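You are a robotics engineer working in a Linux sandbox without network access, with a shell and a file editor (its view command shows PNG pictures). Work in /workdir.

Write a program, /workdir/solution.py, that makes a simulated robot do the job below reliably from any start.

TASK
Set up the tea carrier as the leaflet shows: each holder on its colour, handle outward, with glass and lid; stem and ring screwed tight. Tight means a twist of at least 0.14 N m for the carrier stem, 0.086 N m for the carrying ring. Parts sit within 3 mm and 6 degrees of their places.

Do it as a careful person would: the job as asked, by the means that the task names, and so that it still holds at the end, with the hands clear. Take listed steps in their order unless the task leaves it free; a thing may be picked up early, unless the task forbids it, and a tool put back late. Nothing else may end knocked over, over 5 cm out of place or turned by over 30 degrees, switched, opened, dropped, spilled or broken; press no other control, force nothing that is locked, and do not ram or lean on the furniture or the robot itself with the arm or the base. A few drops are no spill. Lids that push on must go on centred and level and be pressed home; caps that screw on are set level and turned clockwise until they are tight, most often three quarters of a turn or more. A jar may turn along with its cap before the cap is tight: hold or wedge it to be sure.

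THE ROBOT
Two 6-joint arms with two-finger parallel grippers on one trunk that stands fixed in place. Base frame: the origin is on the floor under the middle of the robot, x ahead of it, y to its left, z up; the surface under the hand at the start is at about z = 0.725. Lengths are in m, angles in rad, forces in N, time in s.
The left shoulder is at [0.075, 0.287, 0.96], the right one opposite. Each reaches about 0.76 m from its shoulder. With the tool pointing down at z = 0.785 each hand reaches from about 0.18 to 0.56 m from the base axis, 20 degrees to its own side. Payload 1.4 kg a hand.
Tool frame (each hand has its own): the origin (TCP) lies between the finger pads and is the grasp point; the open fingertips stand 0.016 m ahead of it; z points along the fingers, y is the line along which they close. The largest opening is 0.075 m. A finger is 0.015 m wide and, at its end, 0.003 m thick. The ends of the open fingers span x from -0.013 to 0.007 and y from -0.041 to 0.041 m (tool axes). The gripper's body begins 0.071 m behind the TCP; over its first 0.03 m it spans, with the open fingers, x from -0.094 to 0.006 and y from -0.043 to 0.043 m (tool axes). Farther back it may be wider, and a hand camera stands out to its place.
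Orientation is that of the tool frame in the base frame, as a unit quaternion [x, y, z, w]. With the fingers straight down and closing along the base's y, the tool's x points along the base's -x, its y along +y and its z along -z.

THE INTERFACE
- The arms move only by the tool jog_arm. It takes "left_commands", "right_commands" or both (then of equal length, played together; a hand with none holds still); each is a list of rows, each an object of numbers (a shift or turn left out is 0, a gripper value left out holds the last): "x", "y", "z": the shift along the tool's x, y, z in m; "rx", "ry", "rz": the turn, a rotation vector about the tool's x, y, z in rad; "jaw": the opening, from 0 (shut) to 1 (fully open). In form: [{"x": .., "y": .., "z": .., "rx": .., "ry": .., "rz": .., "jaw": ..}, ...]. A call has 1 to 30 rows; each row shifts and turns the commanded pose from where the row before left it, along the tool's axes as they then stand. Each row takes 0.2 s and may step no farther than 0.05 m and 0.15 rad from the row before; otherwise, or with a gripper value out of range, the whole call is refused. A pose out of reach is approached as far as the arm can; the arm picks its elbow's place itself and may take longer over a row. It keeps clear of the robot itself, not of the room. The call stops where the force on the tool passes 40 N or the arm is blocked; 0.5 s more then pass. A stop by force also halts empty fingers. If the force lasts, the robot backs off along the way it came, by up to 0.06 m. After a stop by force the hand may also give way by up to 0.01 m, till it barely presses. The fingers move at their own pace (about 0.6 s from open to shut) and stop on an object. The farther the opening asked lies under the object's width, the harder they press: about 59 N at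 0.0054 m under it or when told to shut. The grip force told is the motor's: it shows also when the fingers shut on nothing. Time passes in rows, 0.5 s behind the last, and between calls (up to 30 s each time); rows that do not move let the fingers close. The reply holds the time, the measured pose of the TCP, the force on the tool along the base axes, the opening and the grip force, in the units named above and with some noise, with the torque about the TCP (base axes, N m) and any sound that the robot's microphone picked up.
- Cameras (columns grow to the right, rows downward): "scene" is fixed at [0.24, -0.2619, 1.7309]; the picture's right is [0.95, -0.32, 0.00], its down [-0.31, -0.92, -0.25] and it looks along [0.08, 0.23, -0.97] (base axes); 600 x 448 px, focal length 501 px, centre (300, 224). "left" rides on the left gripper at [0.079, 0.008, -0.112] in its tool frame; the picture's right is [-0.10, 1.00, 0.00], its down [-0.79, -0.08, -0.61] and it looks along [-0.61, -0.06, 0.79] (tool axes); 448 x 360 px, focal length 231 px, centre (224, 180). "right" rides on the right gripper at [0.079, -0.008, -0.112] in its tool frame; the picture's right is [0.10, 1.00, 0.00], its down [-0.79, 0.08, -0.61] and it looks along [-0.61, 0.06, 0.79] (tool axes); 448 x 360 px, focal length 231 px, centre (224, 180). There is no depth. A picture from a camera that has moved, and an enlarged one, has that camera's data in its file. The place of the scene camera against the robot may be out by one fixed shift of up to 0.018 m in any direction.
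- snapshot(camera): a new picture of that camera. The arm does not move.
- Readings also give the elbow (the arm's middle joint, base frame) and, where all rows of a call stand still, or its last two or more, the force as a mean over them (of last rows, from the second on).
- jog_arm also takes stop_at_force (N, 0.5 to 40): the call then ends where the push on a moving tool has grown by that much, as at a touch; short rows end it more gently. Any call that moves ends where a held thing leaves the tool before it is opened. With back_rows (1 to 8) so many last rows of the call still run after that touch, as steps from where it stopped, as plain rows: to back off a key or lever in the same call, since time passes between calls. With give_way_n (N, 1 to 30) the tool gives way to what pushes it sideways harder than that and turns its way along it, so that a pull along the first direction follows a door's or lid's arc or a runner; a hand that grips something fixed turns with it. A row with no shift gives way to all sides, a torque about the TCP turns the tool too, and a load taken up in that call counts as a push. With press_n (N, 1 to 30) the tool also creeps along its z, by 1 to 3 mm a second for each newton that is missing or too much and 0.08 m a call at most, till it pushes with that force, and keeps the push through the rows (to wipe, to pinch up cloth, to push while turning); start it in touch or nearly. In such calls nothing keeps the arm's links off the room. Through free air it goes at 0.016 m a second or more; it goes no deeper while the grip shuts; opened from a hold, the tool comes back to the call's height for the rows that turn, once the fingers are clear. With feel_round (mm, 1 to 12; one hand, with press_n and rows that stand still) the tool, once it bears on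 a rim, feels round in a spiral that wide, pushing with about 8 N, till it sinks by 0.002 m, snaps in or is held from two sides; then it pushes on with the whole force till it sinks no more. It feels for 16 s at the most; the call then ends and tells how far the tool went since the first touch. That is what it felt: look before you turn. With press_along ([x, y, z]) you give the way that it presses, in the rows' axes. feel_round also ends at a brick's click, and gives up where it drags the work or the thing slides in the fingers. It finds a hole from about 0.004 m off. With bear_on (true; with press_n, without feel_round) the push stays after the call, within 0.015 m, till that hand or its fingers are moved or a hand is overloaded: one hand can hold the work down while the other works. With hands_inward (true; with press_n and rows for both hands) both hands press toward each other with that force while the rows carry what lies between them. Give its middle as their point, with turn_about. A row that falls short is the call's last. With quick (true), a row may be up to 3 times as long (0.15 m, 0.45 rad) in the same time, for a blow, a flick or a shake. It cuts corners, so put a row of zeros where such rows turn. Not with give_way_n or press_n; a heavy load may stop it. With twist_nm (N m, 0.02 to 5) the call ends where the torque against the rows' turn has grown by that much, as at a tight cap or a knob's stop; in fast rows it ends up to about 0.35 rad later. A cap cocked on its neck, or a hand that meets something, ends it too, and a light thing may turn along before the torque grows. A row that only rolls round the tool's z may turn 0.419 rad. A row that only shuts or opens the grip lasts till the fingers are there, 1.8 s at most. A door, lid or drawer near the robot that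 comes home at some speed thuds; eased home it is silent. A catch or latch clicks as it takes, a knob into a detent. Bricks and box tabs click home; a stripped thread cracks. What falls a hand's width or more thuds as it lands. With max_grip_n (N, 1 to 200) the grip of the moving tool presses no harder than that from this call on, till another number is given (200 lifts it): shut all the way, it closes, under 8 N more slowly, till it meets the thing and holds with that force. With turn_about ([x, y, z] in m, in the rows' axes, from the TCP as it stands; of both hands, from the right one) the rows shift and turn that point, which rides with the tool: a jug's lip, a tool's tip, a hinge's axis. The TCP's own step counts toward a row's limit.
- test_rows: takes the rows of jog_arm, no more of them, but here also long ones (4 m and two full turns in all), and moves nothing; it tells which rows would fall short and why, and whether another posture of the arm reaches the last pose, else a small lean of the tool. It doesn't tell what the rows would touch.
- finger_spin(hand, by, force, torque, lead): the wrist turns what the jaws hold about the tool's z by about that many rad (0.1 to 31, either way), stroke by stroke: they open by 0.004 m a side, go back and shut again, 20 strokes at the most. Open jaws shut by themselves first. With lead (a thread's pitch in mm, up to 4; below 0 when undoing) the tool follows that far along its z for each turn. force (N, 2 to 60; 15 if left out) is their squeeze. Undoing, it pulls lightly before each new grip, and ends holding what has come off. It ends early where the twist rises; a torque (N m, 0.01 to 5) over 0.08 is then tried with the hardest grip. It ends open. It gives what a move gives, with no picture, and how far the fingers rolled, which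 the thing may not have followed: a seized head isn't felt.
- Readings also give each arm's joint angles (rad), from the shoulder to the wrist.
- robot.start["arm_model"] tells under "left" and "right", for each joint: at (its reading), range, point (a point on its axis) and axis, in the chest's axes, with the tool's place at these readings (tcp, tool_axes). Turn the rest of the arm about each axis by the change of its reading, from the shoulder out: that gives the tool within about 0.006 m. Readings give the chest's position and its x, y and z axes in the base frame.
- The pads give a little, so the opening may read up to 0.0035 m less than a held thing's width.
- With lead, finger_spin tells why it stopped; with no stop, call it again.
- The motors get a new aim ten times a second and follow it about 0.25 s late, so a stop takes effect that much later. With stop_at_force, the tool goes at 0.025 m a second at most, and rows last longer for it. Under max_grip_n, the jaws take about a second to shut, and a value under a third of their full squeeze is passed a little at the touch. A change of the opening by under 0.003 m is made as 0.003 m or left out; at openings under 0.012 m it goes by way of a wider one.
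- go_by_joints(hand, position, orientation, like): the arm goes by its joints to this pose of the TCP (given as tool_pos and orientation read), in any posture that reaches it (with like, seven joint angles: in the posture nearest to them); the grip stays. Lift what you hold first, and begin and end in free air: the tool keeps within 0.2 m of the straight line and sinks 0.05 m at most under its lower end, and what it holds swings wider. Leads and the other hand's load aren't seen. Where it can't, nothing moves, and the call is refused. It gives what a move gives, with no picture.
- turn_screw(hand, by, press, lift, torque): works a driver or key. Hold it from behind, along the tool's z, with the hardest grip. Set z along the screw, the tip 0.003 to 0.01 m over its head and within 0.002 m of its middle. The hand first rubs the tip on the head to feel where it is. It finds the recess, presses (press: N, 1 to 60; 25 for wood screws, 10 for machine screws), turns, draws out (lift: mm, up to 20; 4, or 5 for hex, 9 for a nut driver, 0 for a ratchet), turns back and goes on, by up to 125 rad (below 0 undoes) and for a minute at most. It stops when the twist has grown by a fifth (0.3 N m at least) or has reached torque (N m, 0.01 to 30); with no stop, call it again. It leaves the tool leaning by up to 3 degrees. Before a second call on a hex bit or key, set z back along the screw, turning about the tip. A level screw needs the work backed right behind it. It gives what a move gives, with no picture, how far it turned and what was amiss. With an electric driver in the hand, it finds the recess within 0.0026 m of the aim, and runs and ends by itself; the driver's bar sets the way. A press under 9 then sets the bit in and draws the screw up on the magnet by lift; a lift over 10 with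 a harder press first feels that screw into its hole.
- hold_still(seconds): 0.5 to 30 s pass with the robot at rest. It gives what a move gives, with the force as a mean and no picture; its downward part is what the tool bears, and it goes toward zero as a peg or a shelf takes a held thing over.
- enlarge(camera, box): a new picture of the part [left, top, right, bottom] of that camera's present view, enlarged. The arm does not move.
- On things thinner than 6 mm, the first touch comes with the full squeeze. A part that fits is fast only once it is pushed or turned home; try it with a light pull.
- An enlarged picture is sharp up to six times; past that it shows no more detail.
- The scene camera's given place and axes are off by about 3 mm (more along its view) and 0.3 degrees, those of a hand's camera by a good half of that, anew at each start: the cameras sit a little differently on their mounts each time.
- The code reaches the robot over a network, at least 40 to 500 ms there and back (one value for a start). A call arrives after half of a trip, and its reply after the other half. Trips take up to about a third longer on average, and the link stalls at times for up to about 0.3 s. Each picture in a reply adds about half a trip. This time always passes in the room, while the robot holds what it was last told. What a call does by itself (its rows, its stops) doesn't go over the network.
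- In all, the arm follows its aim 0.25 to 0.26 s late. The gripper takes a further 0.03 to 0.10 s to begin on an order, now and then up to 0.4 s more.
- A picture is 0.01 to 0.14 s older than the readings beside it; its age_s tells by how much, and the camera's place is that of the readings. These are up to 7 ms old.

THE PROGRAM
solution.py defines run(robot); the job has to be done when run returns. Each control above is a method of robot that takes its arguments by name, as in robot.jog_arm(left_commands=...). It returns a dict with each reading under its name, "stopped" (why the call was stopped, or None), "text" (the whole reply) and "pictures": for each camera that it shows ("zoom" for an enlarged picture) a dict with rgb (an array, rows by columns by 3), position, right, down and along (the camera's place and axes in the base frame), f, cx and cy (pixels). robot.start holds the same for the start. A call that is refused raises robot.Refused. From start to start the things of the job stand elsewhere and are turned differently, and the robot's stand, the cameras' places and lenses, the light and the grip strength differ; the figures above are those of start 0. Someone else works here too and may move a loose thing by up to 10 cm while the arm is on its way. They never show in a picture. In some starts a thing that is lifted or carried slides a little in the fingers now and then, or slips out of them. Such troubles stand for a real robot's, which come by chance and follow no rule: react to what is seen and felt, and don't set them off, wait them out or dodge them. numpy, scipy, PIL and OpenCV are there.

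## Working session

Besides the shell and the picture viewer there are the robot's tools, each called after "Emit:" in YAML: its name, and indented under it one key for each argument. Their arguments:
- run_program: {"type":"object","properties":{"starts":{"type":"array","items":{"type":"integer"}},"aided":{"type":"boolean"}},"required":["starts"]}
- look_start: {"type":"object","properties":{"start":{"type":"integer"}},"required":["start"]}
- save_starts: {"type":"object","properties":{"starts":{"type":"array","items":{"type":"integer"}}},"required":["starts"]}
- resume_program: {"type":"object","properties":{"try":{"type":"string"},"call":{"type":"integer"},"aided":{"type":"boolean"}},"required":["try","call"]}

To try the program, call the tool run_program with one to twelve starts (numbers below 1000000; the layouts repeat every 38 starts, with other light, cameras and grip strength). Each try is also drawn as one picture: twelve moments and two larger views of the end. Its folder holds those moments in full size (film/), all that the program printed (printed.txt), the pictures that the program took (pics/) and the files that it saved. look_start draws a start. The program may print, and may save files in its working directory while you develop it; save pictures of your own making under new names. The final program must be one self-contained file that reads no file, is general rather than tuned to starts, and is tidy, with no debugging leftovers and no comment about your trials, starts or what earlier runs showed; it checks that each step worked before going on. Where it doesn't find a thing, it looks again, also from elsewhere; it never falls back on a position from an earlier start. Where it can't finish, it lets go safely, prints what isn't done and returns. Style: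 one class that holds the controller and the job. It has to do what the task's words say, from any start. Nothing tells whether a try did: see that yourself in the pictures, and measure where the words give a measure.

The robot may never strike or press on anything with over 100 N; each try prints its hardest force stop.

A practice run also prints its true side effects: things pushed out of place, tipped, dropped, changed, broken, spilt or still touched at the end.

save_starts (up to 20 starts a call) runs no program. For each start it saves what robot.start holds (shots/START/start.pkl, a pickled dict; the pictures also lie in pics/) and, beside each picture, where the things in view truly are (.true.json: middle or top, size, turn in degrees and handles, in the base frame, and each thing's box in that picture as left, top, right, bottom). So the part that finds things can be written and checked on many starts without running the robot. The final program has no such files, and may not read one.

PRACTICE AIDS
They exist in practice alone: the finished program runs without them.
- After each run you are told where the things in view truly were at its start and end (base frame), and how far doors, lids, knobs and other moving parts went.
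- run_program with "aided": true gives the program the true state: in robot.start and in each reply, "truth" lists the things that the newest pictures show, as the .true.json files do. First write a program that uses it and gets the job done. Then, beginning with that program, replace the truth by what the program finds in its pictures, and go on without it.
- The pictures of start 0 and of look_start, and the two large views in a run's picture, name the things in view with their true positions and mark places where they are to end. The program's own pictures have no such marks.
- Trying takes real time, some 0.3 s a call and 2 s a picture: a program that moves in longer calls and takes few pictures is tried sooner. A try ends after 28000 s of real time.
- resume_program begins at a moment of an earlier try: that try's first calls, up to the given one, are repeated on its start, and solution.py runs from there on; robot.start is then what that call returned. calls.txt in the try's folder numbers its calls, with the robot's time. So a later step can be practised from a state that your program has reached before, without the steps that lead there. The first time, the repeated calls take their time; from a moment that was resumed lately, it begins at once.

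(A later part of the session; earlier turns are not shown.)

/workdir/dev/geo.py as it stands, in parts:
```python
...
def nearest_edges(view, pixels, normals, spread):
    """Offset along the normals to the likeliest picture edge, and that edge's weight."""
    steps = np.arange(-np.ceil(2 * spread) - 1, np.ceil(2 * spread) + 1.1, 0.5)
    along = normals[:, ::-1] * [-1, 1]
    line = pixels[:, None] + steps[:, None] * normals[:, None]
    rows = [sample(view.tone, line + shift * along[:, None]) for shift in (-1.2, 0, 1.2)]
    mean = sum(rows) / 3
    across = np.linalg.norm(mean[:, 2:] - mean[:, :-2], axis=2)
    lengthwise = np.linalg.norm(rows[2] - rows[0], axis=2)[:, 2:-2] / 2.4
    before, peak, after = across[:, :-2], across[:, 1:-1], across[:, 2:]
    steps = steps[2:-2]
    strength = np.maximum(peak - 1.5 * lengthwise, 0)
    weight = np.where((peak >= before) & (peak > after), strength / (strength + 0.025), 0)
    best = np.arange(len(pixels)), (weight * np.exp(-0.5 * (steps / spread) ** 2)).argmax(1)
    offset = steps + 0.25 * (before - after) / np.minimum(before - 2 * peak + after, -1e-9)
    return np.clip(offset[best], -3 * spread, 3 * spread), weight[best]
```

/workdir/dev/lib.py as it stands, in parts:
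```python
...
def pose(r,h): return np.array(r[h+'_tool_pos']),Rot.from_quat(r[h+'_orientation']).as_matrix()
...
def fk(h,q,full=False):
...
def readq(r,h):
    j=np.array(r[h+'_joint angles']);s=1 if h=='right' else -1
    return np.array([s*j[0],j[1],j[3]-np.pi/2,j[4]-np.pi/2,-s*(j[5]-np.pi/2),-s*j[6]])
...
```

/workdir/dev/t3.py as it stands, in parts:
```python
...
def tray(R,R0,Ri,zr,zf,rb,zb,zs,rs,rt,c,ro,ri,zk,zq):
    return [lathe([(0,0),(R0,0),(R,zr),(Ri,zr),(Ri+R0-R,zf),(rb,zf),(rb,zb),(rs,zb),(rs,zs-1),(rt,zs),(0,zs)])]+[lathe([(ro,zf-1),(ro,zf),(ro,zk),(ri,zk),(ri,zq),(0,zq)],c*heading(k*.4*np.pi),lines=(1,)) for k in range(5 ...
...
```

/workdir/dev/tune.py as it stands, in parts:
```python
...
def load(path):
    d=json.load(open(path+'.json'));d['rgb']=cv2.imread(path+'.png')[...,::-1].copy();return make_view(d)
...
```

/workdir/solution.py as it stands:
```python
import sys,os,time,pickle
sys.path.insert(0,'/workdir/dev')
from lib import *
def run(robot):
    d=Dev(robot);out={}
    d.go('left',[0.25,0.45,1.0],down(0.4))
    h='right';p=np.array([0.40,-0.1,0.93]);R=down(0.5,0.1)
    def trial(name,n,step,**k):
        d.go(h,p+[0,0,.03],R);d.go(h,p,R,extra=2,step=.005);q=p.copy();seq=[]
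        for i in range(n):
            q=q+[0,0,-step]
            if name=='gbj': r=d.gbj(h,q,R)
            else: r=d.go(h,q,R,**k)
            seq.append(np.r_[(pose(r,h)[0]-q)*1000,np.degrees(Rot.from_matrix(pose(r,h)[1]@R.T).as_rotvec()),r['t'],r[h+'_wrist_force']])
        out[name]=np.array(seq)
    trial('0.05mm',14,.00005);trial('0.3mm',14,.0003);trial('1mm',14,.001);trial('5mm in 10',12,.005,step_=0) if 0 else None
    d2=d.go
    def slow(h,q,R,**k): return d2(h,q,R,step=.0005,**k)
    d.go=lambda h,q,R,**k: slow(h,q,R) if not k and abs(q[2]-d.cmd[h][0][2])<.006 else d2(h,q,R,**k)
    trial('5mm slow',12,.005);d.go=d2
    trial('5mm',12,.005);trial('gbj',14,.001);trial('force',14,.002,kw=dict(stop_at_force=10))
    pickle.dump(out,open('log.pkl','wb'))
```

```bash
cd /workdir; python -c "
import sys;sys.path.insert(0,'dev')
from lib import *
np.set_printoptions(precision=3,suppress=True,linewidth=200)
L=pickle.load(open('runs/006_start10/log.pkl','rb'))
for h in ('left','right'):
    M=[]
    for e in L:
        if e['cam']!=h: continue
        p,R=pose(e['r'],h);pic=e['pic'];C=np.array([pic['right'],pic['down'],pic['along']]).T
        M.append((R.T@C,p,np.array(pic['position']),C))
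    m=Rot.from_matrix([a[0] for a in M]).mean()
    print(np.degrees((Rot.from_matrix([a[0] for a in M])*m.inv()).as_rotvec()).std(0),np.degrees(m.as_rotvec()))
    X=np.array([(a[3]@m.as_matrix().T).T@(a[2]-a[1]) for a in M])*1000
    print(X.mean(0),X.std(0))
print(L[5]['r'])
d=pickle.load(open('shots/3/start.pkl','rb'));print(d['text'][:1500]);print(d.keys())
"
```

```text
[0.093 0.063 0.046] [-28.418 -31.247  91.717]
[  79.053    8.114 -112.402] [0.4   0.405 0.255]
[0.08  0.106 0.063] [-30.651 -27.617  81.07 ]
[  78.588   -7.554 -113.073] [0.434 0.389 0.2  ]
{'stopped': None, 't': 20.3, 'left_tool_pos': [0.25, 0.4491, 0.9997], 'left_orientation': [-0.195, 0.981, 0.001, -0.003], 'left_wrist_force': [0.2, 0.5, -0.2], 'left_mean force': [0.12, 0.08, 0.12], 'left_moment': [-0.01, 0.0, 0.01], 'left_opening': 0.0749, 'left_grip_force': 0.1, 'left_joint angles': [-0.621, 0.051, 0.0, 1.696, 1.398, 1.574, -0.23], 'left_elbow': [0.087, 0.3191, 1.224], 'right_tool_pos': [0.3479, -0.1159, 1.0164], 'right_orientation': [-0.274, 0.959, 0.033, 0.057], 'right_wrist_force': [0.0, -0.7, -0.5], 'right_mean force': [0.61, 0.02, -0.47], 'right_moment': [0.02, 0.03, 0.02], 'right_opening': 0.0749, 'right_grip_force': 0.1, 'right_joint angles': [0.555, 0.339, 0.0, 1.265, 1.408, 1.539, -0.002], 'right_elbow': [0.1521, -0.2429, 1.2089], "right joints allow a turn about the tool's z of": [2.094, -2.094], 'chest position': [-0.0002, -0.0001, 0.9599], 'chest axes': [[1.0, 0.0, 0.0], [0.0, 1.0, 0.0], [0.0, 0.0, 1.0]]}
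t: 0.0
left_tool_pos: [0.2949, 0.154, 0.9993]
left_orientation: [0.002, 1.0, -0.005, -0.001]
left_wrist_force: [-0.2, 0.8, -0.1]
left_moment: [-0.03, 0.0, 0.0]
left_opening: 0.0749
left_grip_force: 0.1
left_joint angles: [0.478, 0.162, 0.0, 1.573, 1.403, 1.56, 0.475]
left_elbow: [0.116, 0.2709, 1.221]
right_tool_pos: [0.3454, -0.1916, 0.968]
right_orientation: [-0.001, 1.0, -0.002, -0.001]
right_wrist_force: [-0.3, -0.1, -0.1]
right_moment: [-0.01, 0.01, 0.02]
right_opening: 0.0749
right_grip_force: 0.0
right_joint angles: [0.319, 0.29, 0.0, 1.539, 1.316, 1.574, 0.318]
right_elbow: [0.1508, -0.27, 1.213]
chest position: [0.0, -0.0, 0.9599]
chest axes: [[1.0, 0.0, 0.0], [0.0, 1.0, 0.0], [0.0, 0.0, 1.0]]
dict_keys(['stopped', 'text', 't', 'left_tool_pos', 'left_orientation', 'left_wrist_force', 'left_moment', 'left_opening', 'left_grip_force', 'left_joint angles', 'left_elbow', 'right_tool_pos', 'right_orientation', 'right_wrist_force', 'right_moment', 'right_opening', 'right_grip_force', 'right_joint angles', 'right_elbow', 'chest position', 'chest axes', 'pictures', 'arm_model'])
```

```bash
cd /workdir; python -c "
import sys;sys.path.insert(0,'dev')
from lib import *
np.set_printoptions(precision=2,suppress=True,linewidth=200)
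L=pickle.load(open('runs/006_start10/log.pkl','rb'))
h='right';M=[]
for e in L[1:]:
    if e['cam']!=h: continue
    p,R=pose(e['r'],h);pic=e['pic'];C=np.array([pic['right'],pic['down'],pic['along']]).T
    M.append((R.T@C,p,np.array(pic['position']),C,e['r']['t'],R,fk(h,readq(e['r'],h))[0]))
m=Rot.from_matrix([a[0] for a in M]).mean().as_matrix()
X=np.array([(a[3]@m.T).T@(a[2]-a[1]) for a in M]);x=X.mean(0)
prev=M[0][1]
for a in M[:30]:
    R=a[3]@m.T;print(a[4],(a[2]-R@x-a[1])*1000,np.degrees(Rot.from_matrix(R@a[5].T).as_rotvec()),(a[1]-prev)*1000,(a[6]-a[1])*1000);prev=a[1]
"; sed -n 1,40p runs/006_start10/solution.py
```

```text
6.0 [0.22 0.06 0.  ] [ 0.04 -0.04  0.04] [0. 0. 0.] [ 0.07 -0.08  0.34]
9.1 [-0.36  0.44 -0.36] [0.07 0.1  0.03] [ 29.1 107.7  14.3] [-0.17  0.14 -0.07]
13.1 [ 0.14  0.38 -0.  ] [ 0.15 -0.02  0.02] [123.4 -18.3   1.9] [-0.25  0.34  0.42]
17.3 [-0.35  0.4   0.19] [0.03 0.22 0.01] [-71.9 -33.3 -51. ] [ 0.18 -0.01 -0.02]
20.3 [0.08 0.28 0.09] [-0.02 -0.03  0.06] [-21.8  -6.5  72.3] [0.08 0.57 0.52]
21.6 [-0.2   0.09  0.27] [0.13 0.06 0.03] [ 1.9 -0.1  0. ] [-0.49  0.13 -0.02]
24.2 [-0.09 -0.04 -0.06] [0.04 0.14 0.05] [-70.6 150.3 -86.6] [-0.07  0.33  0.41]
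26.6 [-0.1  -0.31 -0.4 ] [ 0.03  0.12 -0.15] [ 188.6 -104.6  -51.4] [-0.04  0.28 -0.01]
31.0 [0.3  0.52 0.18] [ 0.07  0.02 -0.02] [-61.3 -26.8  55.8] [-0.32  0.14  0.26]
34.6 [-0.08  0.18 -0.13] [-0.03  0.12  0.03] [-28.6  42.8  62.5] [-0.28 -0.17 -0.23]
37.0 [-0.2   0.02  0.31] [ 0.03 -0.02 -0.01] [  36.3   42.1 -153.4] [-0.18 -0.37  0.12]
38.2 [0.08 0.09 0.1 ] [0.12 0.01 0.01] [-0.3  1.5  2. ] [ 0.12 -0.07 -0.3 ]
41.4 [-0.2   0.54 -0.15] [ 0.01  0.13 -0.04] [-95.8 -53.5  91.8] [ 0.19 -0.07 -0.13]
44.3 [-0.01  0.41  0.02] [ 0.03  0.09 -0.05] [102.6 -52.1 -27.1] [ 0.04 -0.37 -0.32]
47.4 [0.09 0.1  0.26] [ 0.08 -0.05  0.1 ] [-12.7  68.  -18.1] [-0.04 -0.36 -0.28]
49.8 [0.68 0.58 0.25] [0.15 0.03 0.06] [-36.3 -12.2  -3.6] [-0.07 -0.14 -0.12]
51.6 [0.76 0.04 0.3 ] [ 0.09 -0.06  0.03] [  3.4  37.3 -30.2] [ 0.04 -0.05 -0.35]
52.8 [0.54 0.19 0.1 ] [ 0.09 -0.07 -0.03] [-4.  -5.7 -1.3] [ 0.24 -0.07  0.37]
57.2 [-0.23  0.63 -0.48] [0.04 0.11 0.02] [59.5  7.2  6.6] [-0.02  0.34 -0.38]
59.4 [0.03 0.35 0.23] [-0.02 -0.04  0.03] [-18.5 -67.9  -3.3] [0.56 0.15 0.47]
61.4 [ 0.56 -0.21  0.61] [ 0.01 -0.18  0.01] [-90.1  54.2  44.8] [ 0.08 -0.14 -0.27]
64.6 [-0.27  0.46 -0.15] [-0.01  0.14  0.06] [ 39.4  91.1 -37. ] [ 0.15 -0.25 -0.51]
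70.2 [0.44 0.64 0.33] [0.19 0.05 0.1 ] [ -3.1 -64.6  35.7] [-0.32 -0.4  -0.34]
71.4 [0.47 0.42 0.37] [ 0.29  0.02 -0.  ] [4.2 3.8 2.3] [-0.41  0.19 -0.08]
75.4 [0.15 0.4  0.09] [-0.02  0.07  0.03] [52.8 12.8 -8.1] [-0.2   0.22  0.59]
77.2 [-0.29  0.33 -0.16] [0.11 0.1  0.05] [ 51.4  -6.7 -54.6] [-0.12  0.17  0.22]
80.3 [ 1.05 -0.8   0.38] [ 0.08  0.04 -0.17] [-119.7  -57.4  119.6] [-0.3  -0.06 -0.24]
82.3 [-0.09  0.31 -0.15] [ 0.08  0.03 -0.04] [  13.2   54.8 -105.8] [ 0.39 -0.12  0.45]
85.5 [-0.7   0.8   0.22] [0.05 0.07 0.17] [ 57.3 -51.   -1.9] [ 0.   -0.08 -0.15]
86.8 [-0.81  0.77  0.16] [-0.03  0.2   0.06] [ 5.4  3.4 -1.5] [-0.64  0.33 -0.05]
import sys,os,time,pickle
sys.path.insert(0,'/workdir/dev')
from lib import *
def run(robot):
    d=Dev(robot);rng=np.random.default_rng(1)
    T=np.array([t for t in robot.start['truth'] if t['name']=='tea carrier'][0]['centre'])
    park={'left':([0.25,0.45,1.0],down(0.4)),'right':([0.25,-0.5,1.0],down(-0.4))}
    for h in BASE: d.go(h,*park[h])
    d.snap('scene')
    for h in ['right','left']:
        n=0
        while n<45:
            az=np.arctan2(*(T-BASE[h])[[1,0]])
            R=down(az+rng.uniform(-1.7,1.7),rng.uniform(-0.5,0.5))@rx(rng.uniform(-.15,.15))
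            dist=rng.uniform(0.2,0.42)
            C=T+np.append(rng.uniform(-.08,.08,2),0)-R@np.array([-0.25,0,0.97])*dist
            p=C-R@[0.079,0,-0.112]
            q=ik(h,p,R)
            if not ok(q,0.1) or p[2]<0.84 or p[0]>0.55 or p[0]<0.22: continue
            if p[2]<0.97 and p[1]<T[1]-0.08: continue
            p0,R0=d.cmd[h]
            w=Rot.from_matrix(R0.T@R).as_rotvec()
            if p0[2]>0.97 and p[2]<0.97 and p0[1]<T[1]-0.08 or p[2]>0.97 and p0[2]<0.97 and p[1]<T[1]-0.08: continue
            if not all(ok(ik(h,p0+(p-p0)*a,R0@rv(w*a)),0.05) for a in np.linspace(0,1,20)): continue
            d.go(h,p,R,extra=2);d.snap(h);n+=1
            if n%5==0:
                d.go(h,p+rng.uniform(-.006,.006,3),R,extra=1);d.snap(h,small=True)
        p,R=d.cmd[h];d.gbj(h,[0.33,0.5*BASE[h][1],1.0],down(0,0.2));d.go(h,*park[h])
    d.save()
```

```bash
mkdir -p /workdir/src; cd /workdir
cat > src/a_geometry.py <<'E'
"""Sets up the tea carrier as its leaflet shows, with the hand cameras as the only eyes.

One Kalman filter estimates the errors of both arms together with the pose of every part. Each
picture corrects it by matching the parts' outlines. Poses are 4 x 4 matrices, lengths are in m.
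"""
from itertools import product
from types import SimpleNamespace as Item

import cv2
import numpy as np
from numpy.linalg import inv, norm
from scipy.linalg import block_diag
from scipy.spatial.transform import Rotation

TABLE = 0.725
UP = np.array([0.0, 0.0, 1.0])
MM, DEGREE = 0.001, np.pi / 180


# ---------------------------------------------------------------- poses

def unit(vector):
    return vector / np.maximum(norm(vector, axis=-1, keepdims=True), 1e-12)


def wrap(angle):
    return (angle + np.pi) % (2 * np.pi) - np.pi


def heading(angle):
    return np.stack([np.cos(angle), np.sin(angle), 0 * angle], -1)


def bearing(vector):
    return np.arctan2(vector[..., 1], vector[..., 0])


def shift(position):
    position = np.asarray(position, float)
    pose = np.zeros(position.shape[:-1] + (4, 4)) + np.eye(4)
    pose[..., :3, 3] = position
    return pose


def spin(axis, angle):
    """Turn about the x, y or z axis (0, 1, 2)."""
    pose = np.zeros(np.shape(angle) + (4, 4)) + np.eye(4)
    i, j = (axis + 1) % 3, (axis + 2) % 3
    pose[..., i, i] = pose[..., j, j] = np.cos(angle)
    pose[..., j, i], pose[..., i, j] = np.sin(angle), -np.sin(angle)
    return pose


def nudged(pose, change):
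    """The pose shifted by change[:3] and turned about its own origin by change[3:]."""
    pose = pose.copy()
    pose[:3, 3] += change[:3]
    pose[:3, :3] = cv2.Rodrigues(np.array(change[3:], float))[0] @ pose[:3, :3]
    return pose


def change_between(start, end):
    return np.r_[end[:3, 3] - start[:3, 3], Rotation.from_matrix(end[:3, :3] @ start[:3, :3].T).as_rotvec()]


def aligned(axis):
    """The least turn that takes z to the axis."""
    side = np.cross(UP, axis)
    return nudged(np.eye(4), np.r_[0, 0, 0, unit(side) * np.arctan2(norm(side), axis[2])])


def moved(pose, points):
    return points @ np.swapaxes(pose[..., :3, :3], -1, -2) + (pose[..., None, :3, 3] if pose.ndim > 2 else pose[:3, 3])


def pointing(yaw, tilt):
    """Tool with its fingers down, tilted toward the heading yaw. The pads stay upright."""
    return spin(2, yaw) @ spin(1, np.pi - tilt)


# ---------------------------------------------------------------- arm

SHOULDERS = {"left": (0.06, 0.3, 0.96), "right": (0.06, -0.3, 0.96)}
JOINT_AXES = [2, 1, 1, 1, 0, 2]
JOINT_OFFSETS = shift([(0, 0, 0), (0.02, 0, 0), (0, 0, 0.264), (0.245, 0, 0.06), (0, 0, -0.074), (0, 0, 0)])
WRIST_TO_TOOL = shift((-0.044, 0, -0.1663)) @ pointing(0, 0)
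JOINT_LOW = np.array([-2.0, -1.536, -1.2, -3.106, -1.536, -2.059])
JOINT_HIGH = np.array([2.0, 2.059, 1.483, -0.035, 1.536, 2.059])
LINK_WEIGHTS = np.array([0.0, 14.0, 10.0, 4.5, 4.0, 7.0])


def links(joints):
    """Poses of the six links and the tool, from the shoulder."""
    chain = [np.eye(4)]
    for k, axis in enumerate(JOINT_AXES):
        chain.append(chain[-1] @ JOINT_OFFSETS[k] @ spin(axis, joints[..., k]))
    return np.stack(chain[1:] + [chain[-1] @ WRIST_TO_TOOL], -3)


def joints_for(tool):
    """Joint angles for tool poses. Beyond reach the elbow comes out straight."""
    wrist = tool @ inv(WRIST_TO_TOOL)
    swing = bearing(wrist[..., :3, 3])
    wrist = spin(2, -swing) @ wrist
    pitch = np.arctan2(wrist[..., 0, 2], wrist[..., 2, 2])
    out = wrist[..., 0, 3] - 0.02 + 0.074 * np.sin(pitch)
    up = wrist[..., 2, 3] + 0.074 * np.cos(pitch)
    upper, fore = 0.264, np.hypot(0.245, 0.06)
    bend = np.arccos(np.clip((out ** 2 + up ** 2 - upper ** 2 - fore ** 2) / (2 * upper * fore), -1, 1))
    shoulder = np.arctan2(out, up) - np.arctan2(fore * np.sin(bend), upper + fore * np.cos(bend))
    elbow = bend - np.arctan2(0.245, 0.06)
    return np.stack([swing, shoulder, elbow, pitch - shoulder - elbow, -np.arcsin(np.clip(wrist[..., 1, 2], -1, 1)),
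                     np.arctan2(wrist[..., 1, 0], wrist[..., 1, 1])], -1)


def joint_twists(chain):
    axes = chain[range(6), :3, JOINT_AXES]
    return np.c_[np.cross(chain[:6, :3, 3], axes), axes].T


def gravity_torques(joints):
    chain = links(joints)
    middles = (chain[:6, :3, 3] + chain[1:, :3, 3]) / 2
    loads = np.c_[np.tile(-UP, (6, 1)), np.cross(middles, -UP)] * LINK_WEIGHTS[:, None]
    return np.triu(joint_twists(chain).T @ loads.T).sum(1)


def gripper_hulls(opening):
    """Corners of both fingers and of the gripper's body, in the tool frame."""
    side = MM * np.array([(7, 3, 16), (-13, 3, 16), (7, 20, -60), (-40, 12, -25), (-60, 17, -45), (-94, 12, -60)])
    finger = np.vstack([side * [1, 0, 1], side]) + [0, opening / 2, 0]
    half = max(0.045, opening / 2 + 0.021)
    return [finger, finger * [1, -1, 1], np.array(list(product((-0.094, 0.008), (-half, half), (-0.1, -0.06))))]


E
cat > src/b_shapes.py <<'E'
# ---------------------------------------------------------------- parts

def lathe(profile, at=(0, 0, 0), axis=UP, lines=(), clear=False):
    """A turned body. The profile is (radius, height) in mm, with the solid on its left."""
    profile = MM * np.array(profile, float)
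    step = np.diff(profile, axis=0)
    return Item(profile=profile, normal=unit(np.c_[step[:, 1], -step[:, 0]]), lines=lines, clear=clear,
                pose=shift(MM * np.array(at)) @ aligned(np.array(axis, float)))


def wire(points, radius):
    points = np.array(points, float)
    return [lathe([(radius, 0), (radius, norm(b - a))], a, unit(b - a)) for a, b in zip(points, points[1:])]


COLOURS = ("red", "yellow", "green", "blue", "white")
SOCKETS = spin(2, np.arange(5) * 0.4 * np.pi) @ shift((0.066, 0, 0))
SOCKET = [(29, 3), (29, 4), (29, 12), (26, 12), (26, 4.3), (0, 4.3)]
LOOP = [(16 + 2.9 * np.cos(a), 2.9 * np.sin(a)) for a in np.linspace(0, 13 * np.pi / 6, 14)]
SHAPES = {
    "tray": [lathe([(0, 0), (102, 0), (103.9, 12), (100.8, 12), (99, 4), (11.9, 4), (11.9, 8.2), (3, 8.2), (3, 16.6),
                    (1.9, 17.6), (0, 17.6)])] + [lathe(SOCKET, at / MM, lines=(1,)) for at in SOCKETS[:, :3, 3]],
    "holder": [lathe([(0, 0), (22.3, 0), (24, 1.7), (24, 36), (22.2, 36), (22.2, 2), (0, 2)])]
    + wire([(24, 0, 32), (37, 0, 32), (40, 0, 28.5), (39.5, 0, 19.5), (24, 0, 11.3)], 2),
    "glass": [lathe([(0, 0), (19.3, 0), (20.7, 40), (23.1, 58.3), (23.3, 59.9), (23.9, 64.1), (24.5, 69), (25.3, 78),
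                     (23.3, 78), (17.5, 6), (0, 6)], lines=(3, 4, 5, 6), clear=True)],
    "lid": [lathe([(0, 0), (18, 0), (19, 6.2), (27, 6.2), (27, 8.2), (17, 11.2), (6.9, 13.5), (6.9, 25.5), (5.4, 27),
                   (0, 27)])],
    "bowl": [lathe([(0, 0), (24, 0), (28, 4), (28, 20.1), (28, 25), (28, 30), (24.9, 30), (24.9, 4), (7.5, 4),
                    (7.5, 23.1), (4.4, 23.1), (4.4, 0)], lines=(3, 4))],
    "cover": [lathe([(0, 0), (23, 0), (24, 4.8), (28, 4.8), (28, 8), (9.8, 8), (9.8, 19.9), (4.3, 19.9), (4.3, 0)])],
    "stem": [lathe([(0, 0), (9.8, 0), (9.8, 27), (6.8, 30.5), (5.5, 30.5), (5.5, 104), (14.4, 104), (14.4, 117),
                    (4, 117), (4, 158.6), (3, 160), (3, 172), (2, 173), (0, 173)])],
    "ring": [lathe([(3.2, 8), (3.2, 1), (4.2, 0), (11.2, 0), (11.2, 12), (7, 17), (0, 17)]),
             lathe(LOOP, (0, 0, 33), (0, 1, 0))],
}


def outline(body, eye, spacing):
    """Points and tangents of a turned body's corners and contours, seen from eye."""
    eye = moved(inv(body.pose), eye)
    reach, toward = norm(eye[:2]), bearing(eye)
    profile, normal = body.profile, body.normal
    points, tangents = [np.zeros((0, 3))], [np.zeros((0, 3))]
    for i, (r, z) in enumerate(profile[1:-1]):
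        angle = np.linspace(0, 2 * np.pi, int(np.clip(2 * np.pi * r / spacing, 12, 120)), endpoint=False)
        facing = np.outer(reach * np.cos(angle - toward) - r, normal[i:i + 2, 0]) + normal[i:i + 2, 1] * (eye[2] - z) > 0
        marked = normal[i] @ normal[i + 1] < 0.6 or i + 1 in body.lines
        angle = angle[(facing[:, 0] != facing[:, 1]) | (marked & facing[:, 0])]
        points.append(r * heading(angle) + z * UP)
        tangents.append(heading(angle + np.pi / 2))
    for start, end, (out, up) in zip(profile, profile[1:], normal):
        cosine = (start[0] - up * (eye[2] - start[1]) / max(out, 0.3)) / max(reach, 1e-6)
        if out > 0.3 and norm(end - start) > 2.5 * MM and abs(cosine) < 1:
            count = int(np.ceil(norm(end - start) / spacing))
            r, z = (start + np.outer((np.arange(count) + 0.5) / count, end - start)).T
            for angle in (toward + np.arccos(cosine), toward - np.arccos(cosine)):
                points.append(np.outer(r, heading(angle)) + np.outer(z, UP))
                tangents.append(np.tile(out * UP - up * heading(angle), (count, 1)))
    return moved(body.pose, np.vstack(points)), np.vstack(tangents) @ body.pose[:3, :3].T


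def hidden_by(body, points, eye):
    """Which of the points the turned body hides from eye."""
    start = moved(inv(body.pose), points)[:, None]
    way = unit(moved(inv(body.pose), eye) - start)
    (r0, z0), (dr, dz) = body.profile[:-1].T, np.diff(body.profile, axis=0).T
    rise = np.where(abs(way[..., 2]) < 1e-4, 1e-4, way[..., 2])
    first, onward = (z0 - start[..., 2]) / rise, np.where(abs(dz) < 1e-7, 1e-7, dz) / rise
    base, drift = start[..., :2] + first[..., None] * way[..., :2], onward[..., None] * way[..., :2]
    a, b, c = (drift ** 2).sum(-1) - dr ** 2, (base * drift).sum(-1) - r0 * dr, (base ** 2).sum(-1) - r0 ** 2
    square = b * b - a * c
    share = (np.multiply.outer([-1, 1], np.sqrt(np.maximum(square, 0))) - b) / np.where(a == 0, 1e-18, a)
    return ((square > 0) & (share >= 0) & (share <= 1) & (first + share * onward > 0.6 * MM)).any((0, 2))


E
cat > src/c_pictures.py <<'E'
# ---------------------------------------------------------------- pictures

def camera_pose(picture):
    pose = shift(picture["position"])
    pose[:3, :3] = Rotation.from_matrix(np.c_[picture["right"], picture["down"], picture["along"]]).as_matrix()
    return pose


def project(view, points):
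    local = moved(inv(view.pose), points)
    return local[..., :2] / np.maximum(local[..., 2:], 0.01) * view.f + view.centre


def sample(image, pixels):
    pixels = np.clip(pixels, -1e4, 1e4).astype(np.float32)
    values = cv2.remap(image, np.atleast_2d(pixels[..., 0]), np.atleast_2d(pixels[..., 1]), cv2.INTER_LINEAR)
    return values.reshape(pixels.shape[:-1] + image.shape[2:])


def edge_directions(tone, faint):
    """Doubled direction of the edges as two channels, of length 1 where they are well over faint."""
    dx, dy = (cv2.Scharr(tone, -1, 1 - k, k, scale=1 / 32) for k in (0, 1))
    xx, yy, xy = (np.einsum("ijk,ijk->ij", a, b) for a, b in ((dx, dx), (dy, dy), (dx, dy)))
    return np.dstack([xx - yy, 2 * xy]) / (xx + yy + faint ** 2)[..., None]


def doubled(normals):
    return np.stack([normals[..., 0] ** 2 - normals[..., 1] ** 2, 2 * normals[..., 0] * normals[..., 1]], -1)


def best_offset(view, pixels, normals, spread):
    """The shift in the picture that lays an outline on edges best."""
    reach = int(np.clip(3 * spread, 2, 60))
    low, high = np.round(pixels.min(0)).astype(int), np.round(pixels.max(0)).astype(int)
    stencil = np.zeros((*(high - low + 1)[::-1], 2), np.float32)
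    stencil[tuple((np.round(pixels).astype(int) - low).T[::-1])] = doubled(normals) / len(pixels)
    field = np.pad(view.edges, ((reach, reach), (reach, reach), (0, 0)))
    score = cv2.matchTemplate(field[low[1]:high[1] + 2 * reach + 1, low[0]:high[0] + 2 * reach + 1], stencil, cv2.TM_CCORR)
    offsets = np.dstack(np.meshgrid(*[np.arange(-reach, reach + 1)] * 2))
    return offsets.reshape(-1, 2)[np.argmax(score - 0.015 * (offsets ** 2).sum(-1) / spread ** 2)]


def nearest_edges(view, pixels, normals, spread):
    """Offset along the normals to the likeliest picture edge, and that edge's weight."""
    steps = np.arange(-np.ceil(2 * spread) - 1, np.ceil(2 * spread) + 1.1, 0.5)
    line = pixels[:, None] + steps[:, None] * normals[:, None]
    rows = [sample(view.tone, line + side * normals[:, None, ::-1] * [-1, 1]) for side in (-1.2, 0, 1.2)]
    mean = sum(rows) / 3
    across = norm(mean[:, 2:] - mean[:, :-2], axis=2)
    before, peak, after, steps = across[:, :-2], across[:, 1:-1], across[:, 2:], steps[2:-2]
    strength = np.maximum(peak - 0.6 * norm(rows[2] - rows[0], axis=2)[:, 2:-2], 0)
    weight = np.where((peak >= before) & (peak > after), strength / (strength + 0.025), 0)
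    best = np.arange(len(pixels)), (weight * np.exp(-0.5 * (steps / spread) ** 2)).argmax(1)
    offset = steps + 0.25 * (before - after) / np.minimum(before - 2 * peak + after, -1e-9)
    return np.clip(offset[best], -3 * spread, 3 * spread), weight[best]


E
```

```text
(no output)
```

```bash
cd /workdir; cat > src/e_filter.py <<'E'
# ---------------------------------------------------------------- the job

def spreads(across, height, lean, yaw):
    """Standard deviations of a pose, from mm and degrees."""
    return np.array([across * MM, across * MM, height * MM, lean * DEGREE, lean * DEGREE, yaw * DEGREE])


# Spread of each joint's error: offset, give per N m, half its play, and what varies with posture.
JOINT_ERRORS = DEGREE * np.array([[1.5, 1.5, 1.5, 3.0, 3.0, 3.0], [0.0, 0.1, 0.15, 0.6, 0.6, 0.3],
                                  [0.15, 0.03, 0.03, 0.05, 0.1, 0.1], [0.05, 0.07, 0.1, 0.12, 0.12, 0.12]])
PIXELS_PER_M = 4000


class TeaCarrierJob:
    def __init__(self, robot):
        self.robot = robot
        self.state, self.covariance = np.zeros(0), np.zeros((0, 0))
        self.things, self.tray = [], None
        self.arms = [self.add_arm(name) for name in SHOULDERS]
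        self.note(robot.start)
        for arm in self.arms:
            picture = robot.start["pictures"][arm.name]
            arm.lens = Item(f=picture["f"], centre=np.array([picture["cx"], picture["cy"]]),
                            size=np.array(np.shape(picture["rgb"])[1::-1]))
            arm.camera = self.add_frame(arm, inv(arm.reading) @ camera_pose(picture), spreads(1.5, 1.5, 0.2, 0.2))

    # ------------------------------------------------------------ estimate

    def add_unknowns(self, spread):
        self.state = np.r_[self.state, 0 * spread]
        self.covariance = block_diag(self.covariance, np.diag(spread ** 2))
        return slice(len(self.state) - len(spread), len(self.state))

    def add_frame(self, parent, pose, spread, **more):
        return Item(parent=parent, pose=pose, slot=self.add_unknowns(spread), joints=None, **more)

    def add_arm(self, name):
        return Item(name=name, parent=self.add_frame(None, shift(SHOULDERS[name]), spreads(4, 4, 0.3, 0.1)),
                    slot=self.add_unknowns(JOINT_ERRORS.ravel()), joints=None, play=np.zeros(6), held=None)

    def reset(self, frame, parent, pose, spread):
        """Starts afresh on a frame's pose, which is given relative to the parent."""
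        frame.parent, frame.pose = parent, pose
        self.state[frame.slot] = self.covariance[frame.slot] = self.covariance[:, frame.slot] = 0
        self.loosen(frame, spread)

    def loosen(self, frame, spread):
        self.covariance[frame.slot, frame.slot] += np.diag(spread ** 2)

    @staticmethod
    def error_terms(arm, joints):
        return np.hstack([np.eye(6), np.diag(gravity_torques(joints)), np.diag(arm.play), np.eye(6)])

    def locate(self, frame):
        """A frame's pose in the room, and how its twist depends on the unknowns. An arm's frame is its tool."""
        if frame is None:
            return np.eye(4), np.zeros((6, len(self.state)))
        above, slope = self.locate(frame.parent)
        if frame.joints is not None:
            chain = above @ links(frame.joints + frame.terms @ self.state[frame.slot])
            slope[:, frame.slot] = joint_twists(chain) @ frame.terms
            return chain[-1], slope
        pose, axes = above @ nudged(frame.pose, self.state[frame.slot]), above[:3, :3]
        slope[:, frame.slot] = np.block([[axes, np.cross(pose[:3, 3], axes.T).T], [0 * axes, axes]])
        return pose, slope

    def pose(self, frame, within=None):
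        return inv(self.locate(within)[0]) @ self.locate(frame)[0]

    def slope_between(self, frame, other):
        """How the frame's shift and turn against the other depend on the unknowns."""
        pose, slope = self.locate(frame)
        slope -= self.locate(other)[1]
        slope[:3] += np.cross(slope[3:].T, pose[:3, 3]).T
        return slope

    def note(self, reply):
        """Takes in the readings of a reply."""
        self.reply = reply
        for arm in self.arms:
            arm.reading = shift(reply[arm.name + "_tool_pos"])
            arm.reading[:3, :3] = Rotation.from_quat(reply[arm.name + "_orientation"]).as_matrix()
            arm.opening = reply[arm.name + "_opening"]
            joints = joints_for(inv(arm.parent.pose) @ arm.reading)
            step = joints - (joints if arm.joints is None else arm.joints)
            arm.play = np.clip(arm.play + step / [0.002, 0.01, 0.01, 0.01, 0.01, 0.01], -1, 1)
            arm.joints, arm.terms = joints, self.error_terms(arm, joints)
            kept, varying = np.exp(-norm(step) / 0.3), np.arange(arm.slot.stop - 6, arm.slot.stop)
            self.state[varying] *= kept
            self.covariance[varying] *= kept
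            self.covariance[:, varying] *= kept
            self.covariance[varying, varying] += (1 - kept ** 2) * JOINT_ERRORS[-1] ** 2

    # ------------------------------------------------------------ seeing

    def picture(self, arm, middle=None, zoom=1.0):
        """A view from the arm's camera, enlarged round the pixel middle."""
        if zoom < 1.1:
            return self.make_view(arm, self.robot.snapshot(camera=arm.name)["pictures"][arm.name])
        half = arm.lens.size / zoom / 2
        middle = np.clip(middle, half, arm.lens.size - half)
        reply = self.robot.enlarge(camera=arm.name, box=np.r_[middle - half, middle + half].tolist())
        return self.make_view(arm, reply["pictures"]["zoom"])

    def make_view(self, arm, picture):
        tone = cv2.GaussianBlur(np.sqrt(np.asarray(picture["rgb"], np.float32) / 255), (0, 0), 0.7)
        view = Item(arm=arm, tone=tone, f=picture["f"], centre=np.array([picture["cx"], picture["cy"]]) - 0.5,
                    pose=self.pose(arm.camera, arm), free=np.zeros(tone.shape[:2], np.uint8))
        view.free[3:-3, 3:-3] = 1
        for hull in gripper_hulls(arm.opening):
            margins = np.vstack([hull + 1.5 * MM * side for side in np.r_[np.eye(3), -np.eye(3)]])
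            cv2.fillConvexPoly(view.free, cv2.convexHull(project(view, margins).astype(np.int32)), 0)
        view.edges = edge_directions(tone, 0.008) * view.free[..., None]
        view.pose = self.pose(arm.camera)
        return view

    def trace(self, view, thing):
        """The thing's edge points and tangents that the view should show, in the thing's frame."""
        pose, eye = self.pose(thing), view.pose[:3, 3]
        spacing = max(1.2 * MM, 3 * norm(pose[:3, 3] - eye) / view.f)
        parts = [outline(body, moved(inv(pose), eye), spacing) for body in SHAPES[thing.kind]]
        points, tangents = (np.vstack(part) for part in zip(*parts))
        shown = sample(view.free, project(view, moved(pose, points))) > 0
        for other in self.things:
            into = inv(self.pose(other))
            local, local_eye = moved(into @ pose, points), moved(into, eye)
            for body in SHAPES[other.kind]:
                if not body.clear and shown.any() and may_hide(body, local[shown], local_eye):
                    shown[shown] = ~hidden_by(body, local[shown], local_eye)
        return Item(thing=thing, points=points[shown], tangents=tangents[shown])

    def lay_over(self, view, trace):
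        """Puts a trace where the present estimate has it in the picture."""
        trace.pose = self.pose(trace.thing)
        trace.slope = self.slope_between(trace.thing, view.arm.camera)
        trace.range = norm(trace.pose[:3, 3] - view.pose[:3, 3])
        trace.pixels = project(view, moved(trace.pose, trace.points))
        along = project(view, moved(trace.pose, trace.points + 0.1 * MM * trace.tangents)) - trace.pixels
        trace.normals = unit(along)[:, ::-1] * [-1, 1]

    def weigh(self, view, trace, offset, spread):
        """What the picture's edges tell about a trace's pose: information, pull, and the noise of the whole."""
        found, weight = nearest_edges(view, trace.pixels + offset, trace.normals, spread)
        trace.support = np.mean(weight * np.exp(-0.5 * found ** 2))
        weight = weight / np.hypot(1, found / spread) / (0.7 + spread)
        points = moved(trace.pose, trace.points)
        local = moved(inv(view.pose), points)
        gradient = np.c_[trace.normals, -(trace.normals * local[:, :2]).sum(1) / local[:, 2]] * view.f / local[:, 2:]
        gradient = gradient @ view.pose[:3, :3].T
        rows = np.c_[gradient, np.cross(points - trace.pose[:3, 3], gradient)] * weight[:, None]
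        size = points.std(0).max() + MM
        depth = (trace.pose[:3, 3] - view.pose[:3, 3]) * 0.1 * MM / size
        noise = np.diag(np.repeat([0.1 * MM, 0.15 * MM / size], 3) ** 2)
        noise[:3, :3] += np.outer(depth, depth)
        return rows.T @ rows, rows.T @ ((found + trace.normals @ offset) * weight), noise

    def match(self, view, things, rounds=(3, 2, 1.5, 1, 1)):
        """Corrects the estimate by a view. Each thing's support tells how well the picture shows it."""
        before = self.state.copy()
        for thing in things:
            thing.support = 0.0
        traces = [trace for trace in (self.trace(view, thing) for thing in things) if len(trace.points) >= 15]
        for count, spread in enumerate(rounds):
            if not traces:
                break
            facts = []
            for trace in traces:
                self.lay_over(view, trace)
                offset = np.zeros(2)
                if count == 0:
                    doubt = np.sqrt(np.trace(trace.slope[:3] @ self.covariance @ trace.slope[:3].T) / 2)
                    offset = best_offset(view, trace.pixels, trace.normals, doubt * view.f / trace.range + 0.5)
                facts.append(self.weigh(view, trace, offset, spread))
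            slope = np.vstack([trace.slope for trace in traces])
            informations, pulls, noises = zip(*facts)
            information, link = block_diag(*informations), self.covariance @ slope.T
            gain = link @ inv(np.eye(len(slope)) + information @ (slope @ link + block_diag(*noises)))
            self.state = before + gain @ (np.concatenate(pulls) + information @ slope @ (self.state - before))
            view.pose = self.pose(view.arm.camera)
        seen = [trace for trace in traces if trace.support > LEAST_SUPPORT[trace.thing.kind]]
        if len(seen) < len(traces):
            self.state = before
            view.pose = self.pose(view.arm.camera)
            worst = min(traces, key=lambda trace: trace.support / LEAST_SUPPORT[trace.thing.kind])
            return self.match(view, [trace.thing for trace in traces if trace is not worst], rounds)
        if seen:
            covariance = self.covariance - gain @ information @ link.T
            self.covariance = (covariance + covariance.T) / 2
        for trace in seen:
            trace.thing.support = trace.support
        return seen

E
cat >> src/b_shapes.py <<'E'
def may_hide(body, points, eye):
    """Whether the body comes near the line from any of the points to eye."""
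    low, high = body.profile.min(0), body.profile.max(0)
    middle = moved(body.pose, UP * (low[1] + high[1]) / 2) - eye
    return norm(np.cross(unit(points - eye), middle), axis=1).min() < np.hypot(high[0], (high[1] - low[1]) / 2)


LEAST_SUPPORT = {kind: 0.2 for kind in SHAPES}


E
cat > dev/build.py <<'E'
import glob
open('/workdir/tea.py','w').write(''.join(open(f).read() for f in sorted(glob.glob('/workdir/src/*.py'))))
E
cat > dev/ekf1.py <<'E'
import sys,pickle,time
sys.path[:0]=['/workdir','/workdir/dev']
import tea
from tea import *
np.set_printoptions(precision=2,suppress=True,linewidth=200)
L=pickle.load(open('/workdir/runs/006_start10/log.pkl','rb'))
start=pickle.load(open('/workdir/shots/10/start.pkl','rb'))
def run(usecam,verbose=False,only_tray=True,N=200):
    J=TeaCarrierJob(Item(start=start))
    for t in L[0]['truth']:
        k={'tea carrier':'tray','tea lid':'lid'}.get(t['name'],'holder' if 'holder' in t['name'] else None)
        if not k or (only_tray and k!='tray'): continue
        P=shift(t['centre'][:2]+[.725])@spin(2,np.radians(t['yaw']-(90 if k=='tray' else 0)))@shift((-.0087*(k=='holder'),0,0))
        th=J.add_frame(None,P,spreads(1,.2,.1,1),kind=k);J.things.append(th)
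        if k=='tray': J.tray=th
    out=[];first={}
    for e in L[1:N]:
        r=dict(e['r']);arm=J.arms[e['cam']=='right']
        if usecam:
            T=camera_pose(e['pic'])@inv(arm.camera.pose)
            r[arm.name+'_orientation']=Rotation.from_matrix(T[:3,:3]).as_quat()
            if usecam>1: r[arm.name+'_tool_pos']=T[:3,3]
        J.note(r)
        if arm.name not in first:
            first[arm.name]=0;J.state[arm.slot][:6]=np.radians({'right':[-1.5,.5,0,1.4,2.7,3.2],'left':[-.6,1.2,-1,1.7,3.2,-1.3]}[arm.name])
        first[arm.name]+=1
        t0=time.time();v=J.make_view(arm,e['pic']);a=J.pose(J.tray,arm.camera);S=J.slope_between(J.tray,arm.camera);sd=np.sqrt(np.diag(S@J.covariance@S.T))
        seen=J.match(v,J.things if first[arm.name]>3 else [J.tray]);b=J.pose(J.tray,arm.camera)
        d=v.pose[:3,:3]@(b-a)[:3,3]*1000
        if verbose: print(arm.name,d,sd[:3]*1000,round(J.tray.support,2),len(seen),round(time.time()-t0,2))
        if first[arm.name]>12: out.append(d)
    print('innov',np.sqrt((np.array(out)**2).mean(0)))
    if verbose:
      for arm in J.arms: print(np.degrees(J.state[arm.slot]).reshape(4,6),J.state[arm.parent.slot]*[1e3,1e3,1e3,57,57,57],J.state[arm.camera.slot]*[1e3,1e3,1e3,57,57,57])
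if __name__=='__main__':
    run(0,True,N=25);run(0);run(1);run(2);run(2,only_tray=False)
E
python dev/build.py; python dev/ekf1.py
```

```text
right [-0.38  0.87  1.87] [31.2  26.67 22.33] 0.6 1 0.05
right [ 1.43  0.25 -0.29] [3.97 4.26 4.37] 0.59 1 0.04
right [ 0.75 -2.05 -0.78] [4.14 3.15 2.96] 0.6 1 0.03
right [-1.44 -3.08 -1.44] [2.77 2.21 1.43] 0.62 1 0.03
right [-0.28  0.8  -0.07] [1.78 1.74 1.07] 0.59 1 0.03
right [ 0.54 -0.28 -0.19] [0.46 0.46 0.65] 0.58 1 0.03
right [0.06 4.46 0.98] [1.69 2.12 1.65] 0.58 1 0.03
right [-1.87  0.9  -0.68] [1.62 1.67 1.2 ] 0.65 1 0.03
right [-1.08  0.56  0.31] [1.91 1.41 1.03] 0.56 1 0.03
right [0.95 0.16 0.23] [1.48 1.36 0.87] 0.6 1 0.03
right [-1.32  0.53 -0.15] [1.38 1.24 1.11] 0.64 1 0.03
right [-0.17 -0.26 -0.06] [0.28 0.26 0.48] 0.64 1 0.03
right [ 0.38 -0.47  0.19] [1.36 1.26 1.04] 0.58 1 0.03
right [ 0.33 -0.88 -0.29] [1.5  1.07 0.93] 0.6 1 0.03
right [-0.57 -0.05 -0.19] [1.35 1.32 0.76] 0.62 1 0.03
right [-1.03  0.86  0.19] [1.31 1.44 0.91] 0.6 1 0.03
right [-1.27 -0.21 -0.06] [1.08 1.17 0.77] 0.62 1 0.04
right [-0.    0.25  0.26] [0.5  0.55 0.53] 0.64 1 0.04
right [ 0.22 -0.73  0.  ] [1.12 1.01 0.76] 0.63 1 0.03
right [-0.   -0.16 -0.27] [1.19 0.94 0.77] 0.64 1 0.03
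right [-0.53  1.14  0.  ] [1.11 1.2  0.87] 0.59 1 0.03
right [-0.36 -0.33 -0.02] [1.1  1.12 0.75] 0.6 1 0.04
right [ 0.76 -0.53  0.46] [1.13 1.29 0.8 ] 0.61 1 0.03
right [-0.17  0.17 -0.03] [0.52 0.59 0.55] 0.62 1 0.03
innov [0.6  0.59 0.21]
[[0. 0. 0. 0. 0. 0.]
 [0. 0. 0. 0. 0. 0.]
 [0. 0. 0. 0. 0. 0.]
 [0. 0. 0. 0. 0. 0.]] [0. 0. 0. 0. 0. 0.] [0. 0. 0. 0. 0. 0.]
[[-1.75 -0.35  0.4   1.87  3.5   3.15]
 [ 0.    0.04  0.01  0.38 -0.24  0.  ]
 [-0.14 -0.01  0.01 -0.01 -0.03 -0.02]
 [ 0.02  0.02  0.02  0.    0.04  0.06]] [ 4.82  2.01 -2.97 -0.36 -0.52 -0.  ] [ 1.59 -1.02  0.23  0.06 -0.03  0.04]
innov [0.62 0.53 0.23]
innov [0.56 0.55 0.24]
innov [0.6  0.55 0.27]
innov [0.6  0.58 0.3 ]
```

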